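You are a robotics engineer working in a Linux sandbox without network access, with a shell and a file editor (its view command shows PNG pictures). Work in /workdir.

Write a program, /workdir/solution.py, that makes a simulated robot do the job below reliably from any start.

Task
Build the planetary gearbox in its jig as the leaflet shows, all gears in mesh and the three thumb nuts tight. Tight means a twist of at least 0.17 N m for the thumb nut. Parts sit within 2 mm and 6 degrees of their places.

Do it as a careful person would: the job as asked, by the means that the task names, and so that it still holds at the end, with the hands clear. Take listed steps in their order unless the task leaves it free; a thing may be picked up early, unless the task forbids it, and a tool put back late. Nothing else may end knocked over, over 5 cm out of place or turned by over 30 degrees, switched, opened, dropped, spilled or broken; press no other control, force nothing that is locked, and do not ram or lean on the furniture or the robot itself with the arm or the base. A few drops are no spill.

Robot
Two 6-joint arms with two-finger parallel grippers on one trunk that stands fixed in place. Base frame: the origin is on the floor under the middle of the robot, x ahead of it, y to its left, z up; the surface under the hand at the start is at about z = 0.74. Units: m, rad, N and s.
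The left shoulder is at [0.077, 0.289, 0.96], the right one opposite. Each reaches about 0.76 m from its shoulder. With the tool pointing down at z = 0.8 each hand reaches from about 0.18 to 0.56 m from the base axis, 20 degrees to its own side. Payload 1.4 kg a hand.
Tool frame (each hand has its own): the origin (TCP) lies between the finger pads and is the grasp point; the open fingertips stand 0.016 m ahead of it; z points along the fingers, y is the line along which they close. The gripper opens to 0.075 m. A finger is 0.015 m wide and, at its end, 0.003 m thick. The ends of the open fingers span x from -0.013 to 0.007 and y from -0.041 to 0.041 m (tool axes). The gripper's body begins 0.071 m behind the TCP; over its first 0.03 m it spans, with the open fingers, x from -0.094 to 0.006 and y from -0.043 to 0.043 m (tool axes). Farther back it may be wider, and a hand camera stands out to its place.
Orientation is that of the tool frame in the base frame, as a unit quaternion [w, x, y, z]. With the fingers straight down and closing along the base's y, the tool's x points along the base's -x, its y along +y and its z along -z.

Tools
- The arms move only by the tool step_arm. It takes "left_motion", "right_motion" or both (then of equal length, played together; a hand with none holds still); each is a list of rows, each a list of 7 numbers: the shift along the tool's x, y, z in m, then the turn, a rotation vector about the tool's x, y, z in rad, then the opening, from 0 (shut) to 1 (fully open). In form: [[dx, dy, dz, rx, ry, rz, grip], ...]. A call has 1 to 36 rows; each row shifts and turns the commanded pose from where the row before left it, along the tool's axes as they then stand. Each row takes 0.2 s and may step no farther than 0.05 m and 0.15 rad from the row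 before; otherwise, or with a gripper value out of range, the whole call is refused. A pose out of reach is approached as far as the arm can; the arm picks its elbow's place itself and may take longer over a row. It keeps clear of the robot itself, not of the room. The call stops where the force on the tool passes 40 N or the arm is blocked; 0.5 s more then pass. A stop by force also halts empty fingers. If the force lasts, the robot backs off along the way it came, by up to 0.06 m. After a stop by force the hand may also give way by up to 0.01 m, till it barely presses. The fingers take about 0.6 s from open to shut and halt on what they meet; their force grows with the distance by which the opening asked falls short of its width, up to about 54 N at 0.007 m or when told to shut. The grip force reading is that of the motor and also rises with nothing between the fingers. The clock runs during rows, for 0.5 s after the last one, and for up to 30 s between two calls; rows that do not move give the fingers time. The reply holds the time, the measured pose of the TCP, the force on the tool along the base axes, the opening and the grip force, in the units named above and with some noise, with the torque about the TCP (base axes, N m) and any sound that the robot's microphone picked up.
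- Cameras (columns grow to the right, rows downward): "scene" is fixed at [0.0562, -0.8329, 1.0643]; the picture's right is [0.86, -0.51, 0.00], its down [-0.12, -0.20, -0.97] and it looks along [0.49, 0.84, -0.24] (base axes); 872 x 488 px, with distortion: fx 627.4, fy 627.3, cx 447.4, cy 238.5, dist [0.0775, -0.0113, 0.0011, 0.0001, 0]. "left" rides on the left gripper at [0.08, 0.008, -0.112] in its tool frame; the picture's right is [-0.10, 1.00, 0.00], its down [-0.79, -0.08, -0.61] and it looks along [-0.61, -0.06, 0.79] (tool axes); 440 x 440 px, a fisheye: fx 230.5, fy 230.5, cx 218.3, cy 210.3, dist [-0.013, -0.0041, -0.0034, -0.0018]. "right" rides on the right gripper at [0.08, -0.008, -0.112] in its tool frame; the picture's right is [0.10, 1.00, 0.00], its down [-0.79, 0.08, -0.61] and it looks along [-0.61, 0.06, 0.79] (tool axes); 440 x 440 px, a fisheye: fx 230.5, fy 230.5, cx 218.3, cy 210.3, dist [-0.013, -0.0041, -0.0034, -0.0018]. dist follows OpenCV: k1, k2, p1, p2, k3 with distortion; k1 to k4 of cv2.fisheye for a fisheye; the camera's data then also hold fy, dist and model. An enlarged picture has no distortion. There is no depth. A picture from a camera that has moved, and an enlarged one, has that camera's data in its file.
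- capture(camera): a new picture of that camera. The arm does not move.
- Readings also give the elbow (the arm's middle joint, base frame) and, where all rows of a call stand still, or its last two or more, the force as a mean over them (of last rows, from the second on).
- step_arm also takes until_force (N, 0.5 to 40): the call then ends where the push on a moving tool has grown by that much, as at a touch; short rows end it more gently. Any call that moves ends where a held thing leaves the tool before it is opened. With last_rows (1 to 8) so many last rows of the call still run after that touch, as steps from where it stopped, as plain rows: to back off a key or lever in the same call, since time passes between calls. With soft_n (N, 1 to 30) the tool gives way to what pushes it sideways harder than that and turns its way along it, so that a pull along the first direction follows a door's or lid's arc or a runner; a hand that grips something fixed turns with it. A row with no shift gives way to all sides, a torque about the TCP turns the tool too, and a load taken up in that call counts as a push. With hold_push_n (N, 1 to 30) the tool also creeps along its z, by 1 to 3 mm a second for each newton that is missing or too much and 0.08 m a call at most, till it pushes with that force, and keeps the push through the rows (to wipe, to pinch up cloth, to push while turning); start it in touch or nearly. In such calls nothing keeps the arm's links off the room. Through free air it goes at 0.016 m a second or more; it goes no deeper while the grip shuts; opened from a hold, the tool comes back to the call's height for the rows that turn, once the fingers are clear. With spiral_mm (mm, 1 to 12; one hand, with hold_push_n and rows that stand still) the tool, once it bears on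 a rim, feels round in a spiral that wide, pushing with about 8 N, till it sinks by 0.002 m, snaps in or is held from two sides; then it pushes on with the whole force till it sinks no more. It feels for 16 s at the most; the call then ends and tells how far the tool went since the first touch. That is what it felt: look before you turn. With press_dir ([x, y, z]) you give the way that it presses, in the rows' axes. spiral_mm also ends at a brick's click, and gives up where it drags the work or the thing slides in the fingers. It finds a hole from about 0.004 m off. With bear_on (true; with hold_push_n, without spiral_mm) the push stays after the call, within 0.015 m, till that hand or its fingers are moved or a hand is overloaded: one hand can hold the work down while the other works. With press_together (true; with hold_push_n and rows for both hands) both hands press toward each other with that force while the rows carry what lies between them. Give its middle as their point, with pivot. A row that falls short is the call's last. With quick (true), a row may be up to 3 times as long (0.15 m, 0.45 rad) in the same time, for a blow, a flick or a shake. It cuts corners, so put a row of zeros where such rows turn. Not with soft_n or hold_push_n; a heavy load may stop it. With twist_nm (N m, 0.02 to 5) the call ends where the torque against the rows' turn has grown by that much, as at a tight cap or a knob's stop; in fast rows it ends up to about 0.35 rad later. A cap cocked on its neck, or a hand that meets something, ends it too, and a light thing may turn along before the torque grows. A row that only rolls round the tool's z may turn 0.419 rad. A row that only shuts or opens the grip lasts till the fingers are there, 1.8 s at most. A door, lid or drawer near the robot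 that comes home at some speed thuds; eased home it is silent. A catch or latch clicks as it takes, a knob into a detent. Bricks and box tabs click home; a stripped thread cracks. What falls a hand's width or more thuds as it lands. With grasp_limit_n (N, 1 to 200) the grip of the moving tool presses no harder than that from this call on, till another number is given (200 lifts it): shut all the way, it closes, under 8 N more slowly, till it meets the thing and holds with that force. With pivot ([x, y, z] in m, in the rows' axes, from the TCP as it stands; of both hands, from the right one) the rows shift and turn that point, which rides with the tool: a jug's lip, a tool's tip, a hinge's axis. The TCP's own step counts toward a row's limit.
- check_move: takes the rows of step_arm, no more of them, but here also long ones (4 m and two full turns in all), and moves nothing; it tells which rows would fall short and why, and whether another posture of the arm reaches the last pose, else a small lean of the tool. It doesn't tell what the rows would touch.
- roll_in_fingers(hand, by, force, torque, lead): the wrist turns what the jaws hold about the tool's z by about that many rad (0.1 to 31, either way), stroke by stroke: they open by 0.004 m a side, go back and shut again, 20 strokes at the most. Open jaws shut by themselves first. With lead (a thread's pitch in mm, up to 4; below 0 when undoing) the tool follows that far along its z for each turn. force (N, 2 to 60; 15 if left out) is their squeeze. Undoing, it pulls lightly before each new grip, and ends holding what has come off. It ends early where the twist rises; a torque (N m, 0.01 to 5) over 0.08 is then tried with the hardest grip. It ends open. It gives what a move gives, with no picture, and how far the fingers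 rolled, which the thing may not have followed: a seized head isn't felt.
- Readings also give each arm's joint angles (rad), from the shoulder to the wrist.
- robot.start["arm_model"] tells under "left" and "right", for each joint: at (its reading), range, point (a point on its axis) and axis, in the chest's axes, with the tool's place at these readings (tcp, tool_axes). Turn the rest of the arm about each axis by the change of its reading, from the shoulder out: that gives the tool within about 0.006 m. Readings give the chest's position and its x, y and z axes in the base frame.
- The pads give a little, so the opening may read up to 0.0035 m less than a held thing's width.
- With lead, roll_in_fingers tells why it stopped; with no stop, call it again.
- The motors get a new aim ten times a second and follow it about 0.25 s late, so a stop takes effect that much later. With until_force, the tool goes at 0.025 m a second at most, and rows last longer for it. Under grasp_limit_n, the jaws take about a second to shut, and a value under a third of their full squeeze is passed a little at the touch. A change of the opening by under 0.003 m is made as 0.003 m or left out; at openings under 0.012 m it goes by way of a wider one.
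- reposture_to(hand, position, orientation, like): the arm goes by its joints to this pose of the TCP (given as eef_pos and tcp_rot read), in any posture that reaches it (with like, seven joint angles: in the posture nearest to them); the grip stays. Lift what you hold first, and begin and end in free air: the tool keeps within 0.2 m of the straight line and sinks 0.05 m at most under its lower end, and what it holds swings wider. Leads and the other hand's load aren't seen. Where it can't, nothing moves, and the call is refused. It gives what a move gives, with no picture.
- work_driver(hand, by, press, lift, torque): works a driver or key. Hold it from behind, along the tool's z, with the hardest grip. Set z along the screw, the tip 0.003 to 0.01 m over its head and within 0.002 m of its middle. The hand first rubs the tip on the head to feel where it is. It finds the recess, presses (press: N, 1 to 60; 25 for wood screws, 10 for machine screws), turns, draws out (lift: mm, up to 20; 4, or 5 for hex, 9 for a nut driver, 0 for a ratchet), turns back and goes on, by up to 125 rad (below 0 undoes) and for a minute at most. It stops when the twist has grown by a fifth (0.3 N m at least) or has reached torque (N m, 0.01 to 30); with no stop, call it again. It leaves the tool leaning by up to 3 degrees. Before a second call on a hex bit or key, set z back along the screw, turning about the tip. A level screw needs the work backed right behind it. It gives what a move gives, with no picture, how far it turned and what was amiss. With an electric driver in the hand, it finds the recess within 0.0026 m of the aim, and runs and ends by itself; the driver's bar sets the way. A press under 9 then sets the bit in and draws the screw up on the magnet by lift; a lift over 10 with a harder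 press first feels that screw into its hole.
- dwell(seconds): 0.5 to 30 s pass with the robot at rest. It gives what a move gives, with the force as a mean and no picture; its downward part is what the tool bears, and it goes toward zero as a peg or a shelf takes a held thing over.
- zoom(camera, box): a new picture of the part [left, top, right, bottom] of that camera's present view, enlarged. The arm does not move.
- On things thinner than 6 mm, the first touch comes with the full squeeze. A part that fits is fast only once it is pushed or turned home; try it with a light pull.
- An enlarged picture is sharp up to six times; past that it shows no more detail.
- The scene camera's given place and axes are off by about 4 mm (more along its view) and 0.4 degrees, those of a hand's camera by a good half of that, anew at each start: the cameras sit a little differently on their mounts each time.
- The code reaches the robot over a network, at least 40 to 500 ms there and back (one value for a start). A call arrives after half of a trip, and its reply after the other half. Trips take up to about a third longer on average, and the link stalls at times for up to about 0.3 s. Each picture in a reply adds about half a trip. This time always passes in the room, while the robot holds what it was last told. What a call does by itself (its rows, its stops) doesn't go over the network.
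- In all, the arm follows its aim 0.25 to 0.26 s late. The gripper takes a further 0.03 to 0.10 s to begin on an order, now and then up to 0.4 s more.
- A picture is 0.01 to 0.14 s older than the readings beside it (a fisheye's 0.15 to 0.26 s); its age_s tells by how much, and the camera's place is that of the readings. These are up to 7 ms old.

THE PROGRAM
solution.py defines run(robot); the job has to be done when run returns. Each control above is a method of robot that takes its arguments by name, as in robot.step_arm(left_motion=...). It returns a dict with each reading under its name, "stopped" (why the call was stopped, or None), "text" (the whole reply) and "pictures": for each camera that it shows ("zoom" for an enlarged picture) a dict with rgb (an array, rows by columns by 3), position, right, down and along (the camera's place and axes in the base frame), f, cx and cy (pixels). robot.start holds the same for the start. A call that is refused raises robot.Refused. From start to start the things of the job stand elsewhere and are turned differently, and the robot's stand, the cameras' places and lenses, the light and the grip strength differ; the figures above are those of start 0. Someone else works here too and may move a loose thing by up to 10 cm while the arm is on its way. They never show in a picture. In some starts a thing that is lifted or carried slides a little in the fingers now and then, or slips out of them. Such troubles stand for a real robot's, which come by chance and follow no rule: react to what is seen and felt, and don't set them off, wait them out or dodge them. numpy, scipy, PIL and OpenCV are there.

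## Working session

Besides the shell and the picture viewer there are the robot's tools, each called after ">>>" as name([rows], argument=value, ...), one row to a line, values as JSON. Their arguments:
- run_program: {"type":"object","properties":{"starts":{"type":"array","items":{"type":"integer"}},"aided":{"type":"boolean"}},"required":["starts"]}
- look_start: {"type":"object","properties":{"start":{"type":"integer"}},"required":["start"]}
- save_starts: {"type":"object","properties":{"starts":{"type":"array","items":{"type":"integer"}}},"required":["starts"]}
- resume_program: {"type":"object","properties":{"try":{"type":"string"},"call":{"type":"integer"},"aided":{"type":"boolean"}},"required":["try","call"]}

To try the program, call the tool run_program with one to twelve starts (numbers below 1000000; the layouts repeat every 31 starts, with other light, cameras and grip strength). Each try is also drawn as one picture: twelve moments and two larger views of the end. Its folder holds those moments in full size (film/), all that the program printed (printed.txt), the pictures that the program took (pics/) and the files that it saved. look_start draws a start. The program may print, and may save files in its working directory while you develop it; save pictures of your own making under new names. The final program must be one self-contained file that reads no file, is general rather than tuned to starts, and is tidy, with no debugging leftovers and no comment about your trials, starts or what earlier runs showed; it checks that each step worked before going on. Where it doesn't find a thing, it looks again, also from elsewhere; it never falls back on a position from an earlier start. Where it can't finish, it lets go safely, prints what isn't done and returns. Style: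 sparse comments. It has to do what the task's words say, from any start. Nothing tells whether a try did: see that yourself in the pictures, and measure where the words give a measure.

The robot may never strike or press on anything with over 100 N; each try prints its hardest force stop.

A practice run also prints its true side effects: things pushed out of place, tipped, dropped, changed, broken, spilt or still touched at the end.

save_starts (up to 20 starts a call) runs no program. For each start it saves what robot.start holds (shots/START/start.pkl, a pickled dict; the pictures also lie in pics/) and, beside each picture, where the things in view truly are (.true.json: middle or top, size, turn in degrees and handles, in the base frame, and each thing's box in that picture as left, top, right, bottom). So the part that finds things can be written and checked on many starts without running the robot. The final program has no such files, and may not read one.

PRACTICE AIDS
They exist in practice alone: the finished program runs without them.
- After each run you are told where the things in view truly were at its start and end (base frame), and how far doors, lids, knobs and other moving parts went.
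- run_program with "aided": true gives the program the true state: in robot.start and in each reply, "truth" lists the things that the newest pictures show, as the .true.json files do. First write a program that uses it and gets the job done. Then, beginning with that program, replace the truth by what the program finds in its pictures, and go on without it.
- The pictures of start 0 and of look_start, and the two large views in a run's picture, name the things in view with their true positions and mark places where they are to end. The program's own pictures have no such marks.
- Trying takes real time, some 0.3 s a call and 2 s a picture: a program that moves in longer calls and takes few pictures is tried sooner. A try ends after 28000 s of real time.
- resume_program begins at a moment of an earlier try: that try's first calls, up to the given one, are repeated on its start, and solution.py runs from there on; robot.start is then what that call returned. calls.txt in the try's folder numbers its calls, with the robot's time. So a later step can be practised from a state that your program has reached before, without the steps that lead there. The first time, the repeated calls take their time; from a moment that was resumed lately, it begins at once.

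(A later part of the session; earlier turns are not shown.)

```bash
cd /workdir; cat src/e_arm.py src/f_space.py
```

```text
# ---------------------------------------------------------------- arms

UPPER_ARM, FOREARM, ELBOW_BEND, WRIST = 0.264, 0.2523, 0.2403, 0.0739
HAND = np.array([0.044, 0, 0.1663])
LOWEST = np.array([-2.583, -1.536, 0.38, -1.536, 0.035, -2.059])
HIGHEST = np.array([3.019, 2.059, 2.85, 1.536, 3.107, 2.059])
# Expected size of an arm's errors: joint zeros, the place and turn of its foot, the turn of its camera.
ERRORS = np.r_[np.array([1.5, 1.5, 1.5, 3, 3, 3]) * DEG, leeway(2.5, 0.5, 0.1), np.full(3, 0.3 * DEG)]


class Arm:
    """Poses are true ones in the base frame; 'read' and 'aim' are in the terms of the motors."""

    def __init__(self, robot, name):
        self.robot, self.name, self.side = robot, name, 1 if name == 'right' else -1
        self.shoulder = np.array(robot.start['chest position']) + (0.06, -0.3 * self.side, 0)
        self.errors, self.sightings = np.zeros(len(ERRORS)), []
        self.take(robot.start)
        self.aim, self.opening, self.pending = self.read, self.width, []
        self.lens = robot.start['pictures'][name]
        self.given_mount = self.seat = inv(self.read) @ camera_pose(self.lens)
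        self.load, self.in_hand = None, None

    def take(self, reply):
        w, x, y, z = reply[self.name + '_tcp_rot']
        self.read = pose(Rotation.from_quat([x, y, z, w]).as_matrix(), reply[self.name + '_eef_pos'])
        self.joints = np.delete(reply[self.name + '_joint angles'], 2)
        self.width = reply[self.name + '_width']
        self.force, self.torque = (np.array(reply[self.name + key]) for key in ('_wrist_force', '_ft_torque'))
        self.stopped = reply['stopped']

    def forward(self, q):
        q = np.moveaxis(q, -1, 0)
        lower, pitch = q[1] + q[2] - ELBOW_BEND, q[1] + q[2] + q[3]
        out = 0.02 + UPPER_ARM * np.sin(q[1]) + FOREARM * np.sin(lower) + WRIST * np.sin(pitch)
        up = UPPER_ARM * np.cos(q[1]) + FOREARM * np.cos(lower) + WRIST * np.cos(pitch)
        wrist = np.concatenate([polar(out, self.side * q[0]), up[..., None]], -1)
        R = (about(EZ, self.side * q[0]) @ about(EY, pitch) @ about(EX, self.side * (q[4] - np.pi / 2))
             @ about(EZ, self.side * q[5]))
        return pose(R, self.shoulder + wrist + R @ HAND)

    def inverse(self, T):
        wrist = T[..., :3, 3] - T[..., :3, :3] @ HAND - self.shoulder
        heading = np.arctan2(wrist[..., 1], wrist[..., 0])
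        M = about(EZ, -heading) @ T[..., :3, :3]
        pitch = np.arctan2(M[..., 0, 2], M[..., 2, 2]) % (2 * np.pi)
        out, up = norm(wrist[..., :2]) - 0.02 - WRIST * np.sin(pitch), wrist[..., 2] - WRIST * np.cos(pitch)
        fold = np.arccos(np.clip((out ** 2 + up ** 2 - UPPER_ARM ** 2 - FOREARM ** 2) / (2 * UPPER_ARM * FOREARM), -1, 1))
        lean = np.arctan2(out, up) - np.arctan2(FOREARM * np.sin(fold), UPPER_ARM + FOREARM * np.cos(fold))
        return np.stack([self.side * heading, lean, fold + ELBOW_BEND, pitch - lean - fold - ELBOW_BEND,
                         np.pi / 2 - self.side * np.arcsin(np.clip(M[..., 1, 2], -1, 1)),
                         self.side * np.arctan2(M[..., 1, 0], M[..., 1, 1])], -1)

    def foot(self, errors):
        return moved(pose(p=self.shoulder), errors[6:12]) @ pose(p=-self.shoulder)

    def true_pose(self, q, errors=None):
        errors = self.errors if errors is None else errors
        return self.foot(errors) @ self.forward(q + errors[:6])

    def joints_for(self, T):
        return self.inverse(inv(self.foot(self.errors)) @ T) - self.errors[:6]

    def slack(self, T):
        """How far the joints stay from their limits at these poses; below zero is out of reach."""
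        q = self.joints_for(T)
        return np.minimum(q - LOWEST, HIGHEST - q).min(-1)

    @property
    def pose(self):
        return self.true_pose(self.joints) @ inv(self.forward(self.joints)) @ self.read

    @property
    def mount(self):
        return pose(rot(self.errors[12:])) @ self.seat

    # motion

    def play(self, aims, wait=True, **options):
        """Sends rows that lead through these poses; without wait they are kept for the next call."""
        for aim in aims:
            self.pending.append((self.aim, aim, self.opening))
            self.aim = aim
        while wait and self.pending:
            starts, ends, openings = map(np.array, zip(*self.pending[:36]))
            del self.pending[:36]
            steps = inv(starts) @ ends
            rows = np.c_[steps[:, :3, 3], rotvec(steps[:, :3, :3]), np.clip(openings / SPAN, 0, 1)]
            self.take(self.robot.step_arm(**{self.name + '_motion': rows.tolist()}, **options))
            if self.stopped:
                way = np.concatenate([moved(starts, between(starts, ends) * s) for s in np.linspace(0, 1, 11)])
                self.aim, self.pending = way[np.argmin(norm(between(way, self.read) / leeway(10, 5, 5)))], []
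                self.resync(norm(between(self.aim, self.read) / leeway(3, 2, 2)) > 1)

    def resync(self, share):
        """Takes the command to be nearer to the reading, so that the next move makes up for the difference."""
        self.aim = moved(self.aim, between(self.aim, self.read) * share)

    def follow(self, path, pace=0.03, turn=0.13, ease=True, wait=True, **options):
        """Runs along the joint angles given as a function of 0..1, at so many m and rad a row."""
        dense = self.forward(path(np.linspace(0, 1, 41)))
        steps = between(dense[:-1], dense[1:])
        lead = between(dense[0], self.aim)
        need = max(norm(steps[:, :3]).max() * 40 / pace, norm(steps[:, 3:]).max() * 40 / turn)
        need += max(norm(lead[:3]) / pace, norm(lead[3:]) / turn)
        speed = np.r_[0.5, np.ones(int(need)), 0.5, [0.15, 0] * wait] if ease else np.ones(int(need) + 1)
        s = np.cumsum(speed) / speed.sum()
        self.play(moved(self.forward(path(s)), np.outer(1 - s, lead)), wait, **options)

    @property
    def goal(self):
        return self.true_pose(self.inverse(self.aim))

    def line(self, T, pace=0.02, **options):
        start = self.goal
        if self.slack(T) < -0.03:
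            raise Trouble('a pose is out of reach')
        self.follow(lambda s: self.joints_for(moved(start, np.outer(s, between(start, T)))), pace, **options)

    def swing(self, T, **options):
        start, end = self.inverse(self.aim), self.joints_for(T)
        self.follow(lambda s: start + np.outer(s, end - start), 0.045, **options)

    def settle(self, T, within, rise, tries=3):
        """Corrects for the soft joints until the tool is at T."""
        for _ in range(tries):
            off = between(T, self.pose)
            if norm(off[:2]) < within and abs(off[2]) < rise and norm(off[3:]) < 1 * DEG:
                return
            self.resync(0.6)
            self.line(T, ease=False)

    def lower(self, T, push=7):
        """Goes down to T unless something is in the way, and tells how far above it the tool ends."""
        deeper = 0.0
        for _ in range(3):
            self.line(raised(T, -deeper), 0.005, ease=False, until_force=push)
            height = self.pose[2, 3] - T[2, 3]
            if self.stopped or height < 1 * MM or self.force[2] > push:
                break
            deeper += min(height, 3 * MM)
        return height

    def grip(self, opening, squeeze=None, wait=True):
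        self.opening = opening
        self.play([self.aim], wait, **({'grasp_limit_n': squeeze} if squeeze else {}))

    # pictures

    def look(self, point, radius):
        X = apply(inv(self.pose @ self.mount), np.asarray(point))
        angle = np.arctan2(norm(X[:2]), X[2])
        spot = (self.lens['cx'], self.lens['cy']) + unit(X[:2]) * self.lens['f'] * angle
        size = np.array(self.lens['rgb'].shape[1::-1])
        half = int(np.clip(self.lens['f'] * np.arctan(radius / norm(X)), size[0] / 12, size[0] * 0.36))
        spot = np.clip(np.round(spot), half, size - half)
        picture = self.robot.zoom(camera=self.name, box=[int(v) for v in (*(spot - half), *(spot + half))])['pictures']['zoom']
        read = camera_pose(picture) @ inv(self.given_mount)
        tool = self.true_pose(self.joints) @ inv(self.forward(self.joints)) @ read
        view = View(picture['rgb'], picture['f'], picture['cx'], picture['cy'], tool @ self.mount)
        view.tool, view.joints = tool, self.joints
        view.slip = inv(self.forward(self.joints)) @ read
        hand = view.cover([(Mesh(finger_solids(self.width)), tool), (PALM, tool)])
        view.hand = cv2.erode(depth_of(hand), np.ones((7, 7)))
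        return view

    def find_fingers(self, view):
        """Corrects the camera's place on the hand by the picture of the fingers."""
        fingers, free = Mesh(finger_solids(self.width)), leeway(3, 0.05, 0.05)
        cover = depth_of(view.cover([(PALM, view.tool)]))
        starts = slides(view, fingers, view.tool, edge_maps(view, 2), 30, 2, cover)
        best = max((fit([view], fingers, T, free, (12, 8, 5, 3), [cover]) for _, T in starts), key=lambda f: f.score)
        if best.score > 0.4:
            self.seat = pose(p=-(inv(view.tool) @ best.T)[:3, 3]) @ self.seat
        return best.score > 0.4


def camera_pose(picture):
    axes = np.array([picture['right'], picture['down'], picture['along']]).T
    return pose(Rotation.from_matrix(axes).as_matrix(), picture['position'])


def calibrate(arms, jig):
    """Finds the arms' errors and the jig's place from all sightings of the jig."""
    n = len(ERRORS)

    def jig_at(x):
        return pose(about(EZ, x[-1]), (x[-3], x[-2], PLATE))

    def misses(x):
        rows = [x[:-3] / np.tile(ERRORS, len(arms))]
        for k, arm in enumerate(arms):
            if arm.sightings:
                errors = x[k * n:k * n + n]
                joints, slips, seen = map(np.array, zip(*arm.sightings))
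                found = arm.true_pose(joints, errors) @ slips @ pose(rot(errors[12:])) @ arm.seat @ seen
                miss = between(found, jig_at(x)) / leeway(0.7, 0.2, 0.2)
                rows.append((miss / (1 + (miss ** 2).mean(1, keepdims=True) / 9) ** 0.25).ravel())
        return np.concatenate(rows)

    x = np.concatenate([arm.errors for arm in arms] + [jig[:2, 3], [yaw_of(jig)]])
    for _ in range(8):
        now = misses(x)
        slopes = np.array([(misses(x + d) - now) / 1e-6 for d in np.eye(len(x)) * 1e-6]).T
        step = np.linalg.lstsq(slopes, -now, rcond=None)[0]
        x += step
        if np.abs(step).max() < 2e-4:
            break
    for k, arm in enumerate(arms):
        arm.errors = x[k * n:k * n + n]
    return jig_at(x)


# ---------------------------------------------------------------- free space and grasps

def hand_points():
    """Points on the shut hand, which way each moves as it opens, and which belong to the fingertips."""
    fingers = Mesh(finger_solids(0.02))
    tips, rest = fingers.surface(2.2 * MM), fingers.surface(7 * MM)
    tips, rest = tips[tips[:, 2] > -6 * MM], rest[rest[:, 2] <= -6 * MM]
    body = np.vstack([PALM.surface(16 * MM), CAMERA_POD.surface(13 * MM)])
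    sway = np.r_[np.sign(tips[:, 1]), np.sign(rest[:, 1]), np.zeros(len(body))][:, None] * EY / 2
    zone = np.repeat([0, 1, 2], [len(tips), len(rest), len(body)])
    return (np.vstack([tips, rest, body]) - sway * 0.02).astype(np.float32), sway.astype(np.float32), zone


HAND_POINTS, HAND_SWAY, HAND_ZONE = hand_points()


def disc(radius):
    return cv2.getStructuringElement(cv2.MORPH_ELLIPSE, (2 * radius + 1,) * 2)


class Relief:
    """The height of everything on the table, in cells of 1 mm, grown for the tips, the fingers and the hand."""
    CORNER = np.array([0.0, -0.8], np.float32)

    def __init__(self, ground, clouds):
        self.heights = ground.copy()
        for points in clouds:
            np.maximum.at(self.heights, self.cells(points), points[:, 2].astype(np.float32))
        near = cv2.dilate(self.heights, disc(2))
        middle = cv2.dilate(near, disc(2))
        self.layers = np.stack([near + 0.7 * MM, middle + 2 * MM, cv2.dilate(middle, np.ones((13, 13))) + 6 * MM])

    @classmethod
    def cells(cls, points):
        index = ((points[..., :2] - cls.CORNER) / MM + 0.5).astype(int)
        return index[..., 0].clip(0, 999), index[..., 1].clip(0, 1599)

    def clearance(self, Ts, points, zones):
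        """For each pose: how high the lowest of the points is above what lies under it."""
        found = []
        for chunk in np.array_split(Ts.astype(np.float32), len(Ts) // 150 + 1):
            P = points @ chunk[:, :3, :3].swapaxes(1, 2) + chunk[:, None, :3, 3]
            found.append((P[..., 2] - self.layers[(zones, *self.cells(P))]).min(1))
        return np.concatenate(found)

    def hand_clearance(self, Ts, widths):
        widths, room = np.broadcast_to(widths, len(Ts)), np.zeros(len(Ts))
        for width in np.unique(widths):
            room[widths == width] = self.clearance(Ts[widths == width], HAND_POINTS + HAND_SWAY * np.float32(width), HAND_ZONE)
        return room


def pad_points():
    x, z = np.meshgrid(np.arange(-20, 6.6, 0.5), np.arange(0, 16.1, 0.5))
    on = (x >= np.interp(z, [f[0] for f in FINGER], [f[1] for f in FINGER])) & (np.hypot(x - 1.6, z - 16) < 14)
    return np.c_[x[on], 0 * x[on], z[on]] * MM


class Grasps:
    """All ways to hold a kind of part, short of its symmetries: the tool's poses in its axes, widths and costs."""

    def __init__(self, kind):
        pad, found = pad_points(), []
        corner = kind.cloud.min(0) - 4 * MM
        filled = np.zeros(((kind.cloud.max(0) - corner) / MM).astype(int) + 6, bool)
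        filled[tuple(np.round((kind.cloud - corner) / MM).astype(int).T)] = True
        for grip, pitch in itertools.product(kind.grips, np.arange(-140, 141, 7) * DEG):
            R = pointing(grip.angle - 90 * DEG, pitch)
            touch = pad @ R.T
            if abs(pitch) < 65 * DEG:
                floors = {max(grip.high - depth * MM, grip.low + 2 * MM) for depth in (12, 8, 5.5, 4)}
                if grip.high - grip.low < 7 * MM:
                    floors = {grip.low + 0.5 * MM, grip.low - 2.5 * MM}
                lifts = [floor - touch[:, 2].min() for floor in floors]
            else:
                lifts = [(grip.low + grip.high) / 2 - touch[:, 2].mean()]
            for lift in lifts:
                on = (touch[:, 2] + lift < grip.high) & (touch[:, 2] + lift > grip.low)
                area = on.sum() / 4
                if area > 15:
                    T = pose(R, np.r_[grip.at - touch[on, :2].mean(0), lift])
                    P = np.vstack([apply(T, HAND_POINTS + HAND_SWAY * (grip.width + gap * MM)) for gap in (3.5, 10)])
                    index = np.round((P - corner) / MM).astype(int)
                    if not filled[tuple(index[((index >= 0) & (index < filled.shape)).all(1)].T)].any():
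                        found.append((T, grip.width, grip.cost + 60 / area))
        self.T, self.width, self.cost = map(np.array, zip(*found))
        alone = Relief(np.full((1000, 1600), -1, np.float32), [kind.cloud + 0.5 * EX])
        self.lifts_off = alone.hand_clearance(shift(0.5) @ self.T, self.width + 8 * MM) > 0


def grasps_of(kind):
    kind.grasps = kind.grasps or Grasps(kind)
    return kind.grasps


def posture_cost(arm, Ts):
    """What speaks against working at these poses; inf where the arm cannot."""
    slack = np.minimum(arm.slack(Ts), arm.slack(raised(Ts, 0.06)))
    lean = np.arccos(np.clip(-Ts[..., 2, 2], -1, 1))
    return np.where(slack > 0.08, 0.25 / np.maximum(slack, 0.08) + (lean / (40 * DEG)) ** 2, np.inf)
```

```bash
cd /workdir; cat src/g_bench.py src/h_scout.py src/i_handle.py
```

```text
# ---------------------------------------------------------------- the bench: what is where, and moving over it

FIXTURE = np.vstack([BASE.surface(1.5 * MM), STANDS.surface(1.5 * MM)])


class Bench:
    def __init__(self, robot):
        self.robot = robot
        self.arms = [Arm(robot, 'left'), Arm(robot, 'right')]
        self.jig = shift(0.52, 0, PLATE)
        self.loose, self.built, self.clutter = [], [], []
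        self.ground = self.busy = None

    def other(self, arm):
        return self.arms[arm is self.arms[0]]

    def lay_ground(self):
        x, y = np.meshgrid(np.arange(1000, dtype=np.float32) * MM, np.arange(1600, dtype=np.float32) * MM - 0.8, indexing='ij')
        back = inv(self.jig).astype(np.float32)
        u, v = (back[k, 0] * x + back[k, 1] * y + back[k, 3] for k in (0, 1))
        self.ground = np.where((np.abs(u) < 0.135) & (np.abs(v) < 0.35), BOARD, TABLE).astype(np.float32)
        leaflet = (u > 0.16) & (np.abs(v) < 0.27)
        self.ground[leaflet] = np.minimum(TABLE + (u[leaflet] - 0.16) * 1.9, 1.01)
        self.ground[x < 0.14] = 0.93
        self.ground[x < 0.08] = 1.3

    def relief(self, without=None, extra=()):
        clouds = [apply(self.jig, FIXTURE)] + self.clutter
        clouds += [apply(p.T, p.kind.cloud) for p in [*self.loose, *extra]]
        clouds += [apply(self.jig @ p.T, p.kind.cloud) for p in self.built if p is not without]
        return Relief(self.ground, clouds)

    def clear(self, arm, Ts, relief):
        """How high the hand and its load stay above everything at these poses."""
        room = relief.hand_clearance(Ts, arm.opening if arm.load is None else arm.width)
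        if arm.load:
            points = apply(arm.in_hand, arm.load.kind.cloud[::15])
            room = np.minimum(room, relief.clearance(Ts, points, np.full(len(points), 2)))
        return room

    def travel(self, arm, T, relief=None):
        """Rises, crosses over and comes down to T."""
        relief = relief or self.relief()
        self.park(self.other(arm), relief)
        self.busy = arm
        self.cross(arm, T, relief)

    def cross(self, arm, T, relief):
        here = arm.goal
        for level in np.arange(min(here[2, 3], T[2, 3]), 1.1, 0.015):
            ends = [raised(P, max(0, level - P[2, 3])) for P in (here, T)]
            start, end = (arm.joints_for(P) for P in ends)
            way = np.array([arm.true_pose(start + (end - start) * s) for s in np.linspace(0, 1, 25)])
            if self.clear(arm, way, relief).min() > min(0.014, *self.clear(arm, np.array([raised(here, 0.02), raised(T, 0.02)]), relief)):
                break
        sinks = ends[1][2, 3] > T[2, 3]
        if ends[0][2, 3] > here[2, 3] + 2 * MM:
            arm.line(ends[0], 0.03, wait=False)
        arm.swing(ends[1], wait=not sinks)
        if sinks:
            arm.line(T, 0.025)
        if arm.stopped:
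            raise Trouble('the %s arm was stopped on its way' % arm.name)
        arm.resync(1 if norm(between(arm.aim, arm.read)[:3]) > 4 * MM else 0.3)

    def park(self, arm, relief=None):
        home = pose(pointing(0, 0), (0.27, -0.44 * arm.side, 1.0))
        if norm(between(arm.pose, home)[:3]) > 0.06:
            self.cross(arm, home, relief or self.relief())

    def viewpoints(self, arm, point, distance, relief, leans=(0,), margin=0.02):
        """Poses from which the camera sees the point clear of the fingers, with their costs."""
        facing = np.arctan2(*(point - arm.shoulder)[1::-1])
        grid = np.array(list(itertools.product(np.arange(-100, 101, 20), np.arange(-14, 50, 7), leans))) * DEG
        R = pointing(facing + grid[:, 0], grid[:, 1]) @ about(EX, grid[:, 2])
        Ts = pose(R, point - R @ (arm.mount[:3, 3] + distance * unit(np.array([-0.14, 0, 1]))))
        Ts = Ts[arm.slack(Ts) > 0.1]
        if len(Ts):
            Ts = Ts[relief.hand_clearance(Ts, SPAN) > margin]
        sight = unit((Ts @ arm.mount)[:, :3, 3] - point)
        return Ts, sight, 0.1 / arm.slack(Ts) + 3 * (1 - sight[:, 2])

    def view_of(self, point, distance, radius, unlike=(), arms=None):
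        """Goes to a good place to see the point from, unlike the given views, and looks."""
        relief, options = self.relief(), []
        for arm in arms or self.arms:
            for farther in (0, 0.05, 0.12):
                Ts, sight, cost = self.viewpoints(arm, point, distance + farther, relief)
                for view in unlike:
                    cost += 4 * np.exp(-(1 - sight @ unit(view.T[:3, 3] - point)) / 0.08)
                cost += farther * 15 + norm(between(Ts, arm.pose) * (2, 2, 2, 0.3, 0.3, 0.3))
                options += [(c, arm, T) for c, T in zip(cost, Ts)]
        if not options:
            raise Trouble('no place to look from')
        _, arm, T = min(options, key=lambda o: o[0])
        arm.opening = SPAN
        self.travel(arm, T, relief)
        return arm, arm.look(point, radius)

    # the jig

    def hidden(self, view, arm, jig, without=(), base=False):
        """The depth of whatever may stand in front of a thing in this view."""
        bodies = [(p.mesh, jig @ p.T) for p in self.built if p not in without] + [(BASE, jig)] * base
        if arm.load and arm.load not in without:
            bodies.append((arm.load.mesh, view.tool @ arm.in_hand))
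        return np.minimum(view.hand, cv2.erode(depth_of(view.cover(bodies)), np.ones((3, 3))))

    def fit_jig(self, arm, view, starts, reach):
        cover, maps = self.hidden(view, arm, self.jig), edge_maps(view, 2.5)
        found = sorted((c for T in starts for c in slides(view, BASE, T, maps, reach, 3, cover)), key=lambda c: -c[0])
        fits = [fit([view], BASE, T, leeway(20, 5, 5), (14, 10, 6, 3), [cover]) for _, T in found[:4]]
        return max(fits, key=lambda f: f.score, default=Fit(self.jig, 0, 0, None))

    def note_jig(self, arm, view, T):
        arm.sightings.append((view.joints, view.slip, inv(view.T) @ T))
        self.jig = calibrate(self.arms, self.jig)

    def find_jig(self, arm):
        for k, y in enumerate((0, -0.1, 0.1, -0.2, 0.2)):
            middle = np.array([0.52, y - 0.03, PLATE])
            arm.opening = SPAN
            arm.swing(pose(pointing(0.6 * arm.side, 0.25), (0.41, middle[1] - 0.08 * arm.side, 0.99)))
            view = arm.look(middle, 0.2)
            turns = np.arange(-8, 9, 4) if k == 0 else np.arange(-45, 45, 5)
            starts = [pose(about(EZ, a * DEG), middle + (dx, dy, 0)) for a in turns for dx in (-0.06, 0.06) for dy in (-0.07, 0.07)]
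            found = self.fit_jig(arm, view, starts, 60)
            found = max((fit([view], BASE, found.T @ spin(a * 90 * DEG), leeway(5, 2, 2), (6, 3), [view.hand]) for a in range(4)),
                        key=lambda f: f.score)
            if found.score > 0.5:
                self.jig = found.T
                return self.note_jig(arm, view, found.T)
        raise Trouble('the jig is not to be seen')

    def learn_arm(self, arm):
        """Looks at the jig in many postures, which tells where the arm's readings are off."""
        self.park(self.other(arm))
        self.find_jig(arm)
        self.lay_ground()
        relief = self.relief()
        Ts = np.concatenate([self.viewpoints(arm, self.jig[:3, 3], d, relief, (-15, 0, 15), 0.06)[0] for d in (0.25, 0.31)])
        Ts = Ts[(Ts[:, 2, 2] < -0.75) & (arm.slack(Ts) > 0.2)]
        joints, chosen = arm.joints_for(Ts), [arm.joints]
        for _ in range(8):
            chosen.append(joints[np.argmax(norm(joints[:, None] - np.array(chosen)).min(1))])
        chosen, fingers_seen = chosen[1:], False
        while chosen:
            q = chosen.pop(int(np.argmin(norm(np.array(chosen) - arm.joints))))
            arm.opening = SPAN if fingers_seen else 0.045
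            self.cross(arm, arm.true_pose(q), relief)
            if not fingers_seen:
                fingers_seen = arm.find_fingers(arm.look(apply(arm.pose, EZ * -0.004), 0.05))
            view = arm.look(self.jig[:3, 3], 0.125)
            found = self.fit_jig(arm, view, [self.jig @ spin(a * DEG) for a in (-3, 0, 3)], 48)
            if found.score > 0.5:
                self.note_jig(arm, view, found.T)
        if len(arm.sightings) < 4 or not fingers_seen:
            raise Trouble('the %s camera shows too little' % arm.name)


# ---------------------------------------------------------------- searching the table

DOWN = np.diag([1.0, -1, -1])
SEARCH_ORDER = (RING, SPIDER, OUTPUT_CARRIER, CRANK, INPUT_SUN, MIDDLE_SUN, PLANET, BEARING, MIDDLE_CARRIER, NUT)
DRAB = (MIDDLE_CARRIER, NUT)


def rested(kind, T, view):
    """Slides a part along the line of sight toward the level that it must be lying on."""
    sight = apply(T, kind.mesh.middle) - view.T[:3, 3]
    gaps = np.array([TABLE, BOARD]) - apply(T, kind.mesh.points)[:, 2].min()
    gap = gaps[np.argmin(np.abs(gaps))]
    if abs(gap) > 0.025 * norm(sight) or kind in (MIDDLE_CARRIER, SPIDER):
        return T
    return shift(*sight / sight[2] * gap / (1 + (0.2 / sight[2]) ** 2)) @ T


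class Scout(Bench):
    def lacking(self, kind):
        return KIT[kind] - sum(p.kind is kind for p in self.loose + self.built + [a.load for a in self.arms if a.load])

    def identify(self, arm, view, kind, middle, reach, starts=(), sought=None):
        """The fit of such a part about there, other than the known ones, or None if nothing is enough like it."""
        known = [p.middle for p in self.loose if p.kind is kind and p is not sought]
        known += [apply(self.jig, p.middle) for p in self.built if p.kind is kind]
        cover = self.hidden(view, arm, self.jig, base=True)
        for found in match(view, kind, guesses(view, kind, middle, reach) + list(starts), cover):
            if all(norm(apply(found.T, kind.mesh.middle) - other) > 0.012 for other in known):
                sure = found.score > 0.4 and found.colour > 0.1 and found.merit > 0.6
                likely = found.score > 0.3 and found.colour > 0.5 and found.count > 60 and kind not in DRAB
                if norm((found.T - self.jig)[:2, 3]) > 0.06:
                    found.T = rested(kind, found.T, view)
                low = apply(found.T, kind.mesh.points)[:, 2].min()
                return found if (sure or likely) and TABLE - 0.012 < low < PLATE + 0.07 else None

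    def scan(self, middle, unlike, keen):
        """Looks at a patch of the table and takes a closer look at whatever has the colour of a missing part."""
        arm, view = self.view_of(middle, 0.33, 0.145, unlike)
        top = view.turned(DOWN, middle, MM, 165)
        distance = top.T[2, 3] - middle[2]
        jig = top.cover([(BASE, self.jig)] + [(p.mesh, self.jig @ p.T) for p in self.built])
        levels = np.maximum(top.T[2, 3] - depth_of(jig) + 0.006, middle[2])
        spots = top.on_level(np.dstack(np.meshgrid(np.arange(top.w), np.arange(top.h))), levels[..., None])
        u, v, _ = np.moveaxis(apply(inv(self.jig), spots), -1, 0)
        heap = np.maximum(colour_map(top, 'teal', distance), colour_map(top, 'yellow', distance)) > 0.3
        heap = cv2.morphologyEx((heap & (top.hand > distance) & (np.abs(v) > 0.36)).astype(np.uint8), cv2.MORPH_OPEN, disc(20))
        self.clutter.append(spots[heap > 0][::3] + (0, 0, 0.07))
        free = (top.hand > distance) & (u > -0.222) & (u < 0.165) & (np.abs(v) < 0.52) & (cv2.dilate(heap, disc(40)) == 0)

        def apart_from(bodies, rim):
            return cv2.dilate((top.cover(bodies) > 0).astype(np.uint8), disc(rim)) == 0

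        free &= apart_from([(p.mesh, p.T) for p in self.loose] + [(STANDS, self.jig)] * (not keen), 5)
        for kind in SEARCH_ORDER:
            if self.lacking(kind) < 1:
                continue
            colour, size = colour_map(top, kind.colour, distance), kind.mesh.radius
            if kind is NUT:
                colour = cv2.morphologyEx(cv2.morphologyEx(colour, cv2.MORPH_CLOSE, disc(5)), cv2.MORPH_OPEN, disc(7))
            alike_in_jig = [(p.mesh, self.jig @ p.T) for p in self.built if p.kind.colour == kind.colour]
            colour = colour * apart_from(alike_in_jig + [(BASE, self.jig)] * (kind in DRAB and not keen), 3)
            least = {NUT: 0.25 if keen else 0.7, PLANET: 0.08, BEARING: 0.08}.get(kind, 0.25)
            for _ in range(8):
                colour *= free
                amount = cv2.blur(colour, (15, 15)) * (colour > 0)
                if self.lacking(kind) < 1 or amount.max() < least:
                    break
                seed = spot = spots[np.unravel_index(amount.argmax(), amount.shape)]
                for _ in range(6):
                    weights = colour * (norm(spots - spot) < size * 1.1)
                    spot = np.tensordot(weights, spots, 2) / weights.sum()
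                colour[(norm(spots - seed) < 0.011) | (norm(spots - spot) < size)] = 0
                found = self.identify(arm, arm.look(spot, size * 1.3 + 0.012), kind, spot, size * 0.6 + 0.005)
                if found:
                    self.loose.append(Part(kind, found.T))
                    free &= apart_from([(kind.mesh, found.T)], 5)
        return view

    def survey(self, kinds, near=None):
        """Searches until no part of these kinds is missing: first near a point, then all over, then from other sides."""
        def tiles(columns):
            return [apply(self.jig, np.array([u, v, BOARD + 0.006 - PLATE]))
                    for k, v in enumerate(columns) for u in (-0.11, 0.08)[::(-1) ** k]]

        first, second = tiles((-0.33, -0.11, 0.11, 0.33)), tiles((-0.42, -0.21, 0, 0.21, 0.42))
        if near is not None:
            near = np.r_[near[:2], BOARD + 0.006]
            first, second = ([near] + sorted(group, key=lambda p: norm(p - near)) for group in (first, second))
        seen = []
        for k, middle in enumerate(first + second + first + second):
            if all(self.lacking(kind) < 1 for kind in kinds):
                return
            try:
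                unlike = [view for at, view in seen if norm(at - middle) < 0.01]
                seen.append((middle, self.scan(middle, unlike, k >= len(first) or (k == 0 and near is not None))))
            except Trouble:
                continue


# ---------------------------------------------------------------- picking up and setting down

PICK_GAP, RELEASE_GAP = 10 * MM, 7 * MM
SQUEEZE = 30


def nearest_twin(kind, T, like):
    """Of the poses that look the same as T, the one turned most like another."""
    twins = T @ kind.symmetries
    return twins[np.argmax(np.einsum('kij,ij->k', twins[:, :3, :3], like[:3, :3]))]


def tilt_cost(kind, Ts):
    """What speaks against letting go of a part at these poses; if it cannot stand, it had best lie on its side."""
    tilt = tilt_of(Ts)
    tilt = np.minimum(tilt, np.pi - tilt) if kind.flips else tilt
    return np.where(tilt < kind.steady, 4 * (tilt / kind.steady) ** 2, 12 + np.abs(tilt - 85 * DEG) / (10 * DEG))


class Handler(Scout):
    mislaid = None

    def lose(self, part, where):
        for arm in self.arms:
            arm.load = None if arm.load is part else arm.load
        self.loose = [p for p in self.loose if p is not part]
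        self.mislaid = part.kind, where
        raise Trouble('the %s is not where it was thought to be' % part.kind.name)

    def pick_costs(self, arm, part, relief):
        """For each way to hold a part: the cost of picking it up like that, and the tool's pose in its axes."""
        grasps = grasps_of(part.kind)
        holds = part.kind.symmetries[:, None] @ grasps.T
        Ts = part.T @ holds
        cost = posture_cost(arm, Ts) + grasps.cost
        ok = np.isfinite(cost)
        room = relief.hand_clearance(Ts[ok], np.broadcast_to(grasps.width, ok.shape)[ok] + PICK_GAP)
        cost[ok] += np.where(room > 0, 1 / (1 + np.abs(room) / MM), np.inf)
        return cost.min(0) + (arm is not self.busy), holds[cost.argmin(0), np.arange(len(grasps.T))]

    def check_load(self, arm):
        """Sees how the part sits in the fingers."""
        part, kind, mesh = arm.load, arm.load.kind, arm.load.mesh
        middle = apply(arm.pose @ arm.in_hand, mesh.middle)
        if arm.width < 3 * MM:
            self.lose(part, middle)
        view = arm.look(middle, mesh.radius * 1.15 + 0.004)
        T = view.tool @ arm.in_hand
        starts = [T] + [S for _, S in slides(view, mesh, T, edge_maps(view, 3), 45, 3, view.hand, 2)]
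        best = match(view, kind, starts, view.hand)[0]
        if best.score < 0.44:
            view = arm.look(middle, mesh.radius * 1.4 + 0.01)
            best = match(view, kind, [best.T] + guesses(view, kind, middle, mesh.radius * 0.7, (0, 10)), view.hand)[0]
        if best.score > 0.3:
            arm.in_hand = inv(view.tool) @ nearest_twin(kind, best.T, T)
        return best.score > 0.3

    def pick(self, arm, part, hold, width):
        """Takes a part with the tool at the pose hold in its axes; False if it lies otherwise than planned."""
        kind, relief, T = part.kind, self.relief(), part.T @ hold
        arm.opening = min(width + PICK_GAP + 0.02, SPAN)
        self.travel(arm, raised(T, 0.026 + max(0, -relief.hand_clearance(T[None], arm.opening)[0] - 0.01)), relief)
        view = arm.look(part.middle, kind.mesh.radius * 1.2 + 0.008)
        found = self.identify(arm, view, kind, part.middle, kind.mesh.radius * 0.4 + 0.004, [part.T], part)
        if not found:
            self.lose(part, part.middle)
        expected, part.T = part.T, nearest_twin(kind, found.T, part.T)
        if kind is BEARING:
            part.T = part.T @ spin(-yaw_of(inv(expected) @ part.T))
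        T = part.T @ hold
        if (not alike(kind, part.T, expected, 0.012, 12 * DEG) or arm.slack(T) < 0.02
                or self.relief().hand_clearance(T[None], width + PICK_GAP)[0] < -1.5 * MM):
            return False
        arm.opening = width + PICK_GAP
        arm.line(raised(T, 0.017))
        arm.settle(raised(T, 0.017), 1.8 * MM, 6 * MM)
        if arm.lower(T) < 3.5 * MM:
            arm.settle(T, 2 * MM, 1.5 * MM, 1)
            arm.grip(0, SQUEEZE)
            if arm.width > 3 * MM:
                self.loose.remove(part)
                arm.load, arm.in_hand = part, inv(arm.pose) @ part.T
                arm.line(raised(arm.goal, 0.024), 0.012, wait=False)
                return True
            arm.grip(width + PICK_GAP)
        arm.line(raised(T, 0.03))
        return False

    def release(self, arm):
        arm.load.T = arm.pose @ arm.in_hand
        arm.load = None
        arm.grip(arm.width + RELEASE_GAP + 2 * MM, wait=False)
        arm.line(raised(arm.goal, 0.032), 0.01)

    def free_spots(self, radius, relief):
        """Level places with nothing on them, the handiest first."""
        flat = cv2.dilate(relief.heights, np.ones((int(radius / MM) * 2 + 1,) * 2)) - cv2.erode(self.ground, np.ones((int(radius / MM) * 2 - 19,) * 2))
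        grid = np.array(list(itertools.product(np.arange(-0.19, 0.13, 0.01), np.arange(-0.33, 0.331, 0.01), [0])))
        spots = apply(self.jig, grid[grid[:, 0] > radius - 0.222])
        spots = spots[flat[Relief.cells(spots)] < 1 * MM]
        spots[:, 2] = self.ground[Relief.cells(spots)]
        chosen = []
        for spot in sorted(spots, key=lambda p: norm((p - (0.43, 0, BOARD)) * (1, 0.3, 5))):
            if len(chosen) < 14 and all(norm(spot - other) > 0.04 for other in chosen):
                chosen.append(spot)
        return np.array(chosen).reshape(-1, 3)

    def set_down(self, arm, useful=lambda part: True):
        """Puts the load on a free spot, as upright as the hand can get it, and so that it is useful if that can be."""
        part, kind, relief = arm.load, arm.load.kind, self.relief()
        self.cross(arm, raised(arm.goal, max(0.0, 0.012 - self.clear(arm, arm.goal[None], relief)[0])), relief)
        self.check_load(arm)
        spots = self.free_spots(kind.mesh.radius + 0.018, relief)
        spots = spots if len(spots) else self.free_spots(kind.mesh.radius * 0.8 + 0.004, relief)
        headings, pitches = np.meshgrid(np.arange(-180, 180, 20) * DEG, np.arange(-55, 66, 4) * DEG)
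        R = pointing(headings.ravel(), pitches.ravel()) @ arm.in_hand[:3, :3]
        centred = -R @ kind.mesh.middle
        centred[:, 2] = 0.5 * MM - (kind.mesh.points @ R[:, 2].T).min(0)
        poses = pose(R, spots[:, None] + centred)
        Ts = poses @ inv(arm.in_hand)
        cost = 0.4 * posture_cost(arm, Ts) + tilt_cost(kind, poses) + 3 * norm(spots - arm.pose[:3, 3])[:, None] + 0.1 * np.arange(len(spots))[:, None]
        best = np.flatnonzero(np.isfinite(cost))
        best = best[np.argsort(cost.ravel()[best])][:2500]
        poses, Ts = poses.reshape(-1, 4, 4)[best], Ts.reshape(-1, 4, 4)[best]
        ok = relief.hand_clearance(Ts, arm.width + RELEASE_GAP + 2 * MM) > -1 * MM
        if not ok.any():
            raise Trouble('there is no room to set the %s down' % kind.name)
        options, tried = list(zip(poses[ok], Ts[ok])), []
        for P, T in options:
            rest = self.resting(kind, P)
            if len(tried) < 8 and not any(alike(kind, rest, other, 0.05, 25 * DEG) for other in tried):
                tried.append(rest)
                if useful(Part(kind, rest)):
                    break
        else:
            P, T = options[0]
        self.travel(arm, raised(T, 0.012), relief)
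        self.check_load(arm)
        T = raised(T, apply(P, kind.mesh.points)[:, 2].min() - apply(T @ arm.in_hand, kind.mesh.points)[:, 2].min())
        arm.lower(raised(T, -4 * MM), 3)
        self.release(arm)
        rest = Part(kind, self.resting(kind, P))
        found = self.identify(arm, arm.look(rest.middle, kind.mesh.radius * 1.4 + 0.012), kind, rest.middle, kind.mesh.radius * 0.8, [rest.T])
        if not found:
            self.lose(part, rest.middle)
        self.loose.append(Part(kind, found.T))

    @staticmethod
    def resting(kind, T):
        """Where a part comes to lie that is let go of at T."""
        T = kind.upward(T)
        if tilt_of(T) > kind.steady:
            return T
        R, middle = aligning(T[:3, 2], EZ) @ T[:3, :3], apply(T, kind.mesh.middle)
        return pose(R, np.r_[(middle - R @ kind.mesh.middle)[:2], apply(T, kind.mesh.points)[:, 2].min() - kind.bottom])

    def rearrange(self, parts, useful):
        """Picks one of the parts up in any way and sets it down better; False if none can be picked up."""
        relief, options = self.relief(), []
        for part, arm in itertools.product(parts, self.arms):
            grasps = grasps_of(part.kind)
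            cost, holds = self.pick_costs(arm, part, relief)
            pitches = pose(pointing(0, np.arange(-36, 49, 4) * DEG))[:, None] @ inv(grasps.T)
            cost = cost + tilt_cost(part.kind, pitches).min(0)
            k = np.argmin(cost)
            options.append((cost[k], arm, part, holds[k], grasps.width[k]))
        cost, arm, *how = min(options, key=lambda o: o[0])
        if np.isfinite(cost) and self.pick(arm, *how):
            self.set_down(arm, useful)
        return np.isfinite(cost)
```

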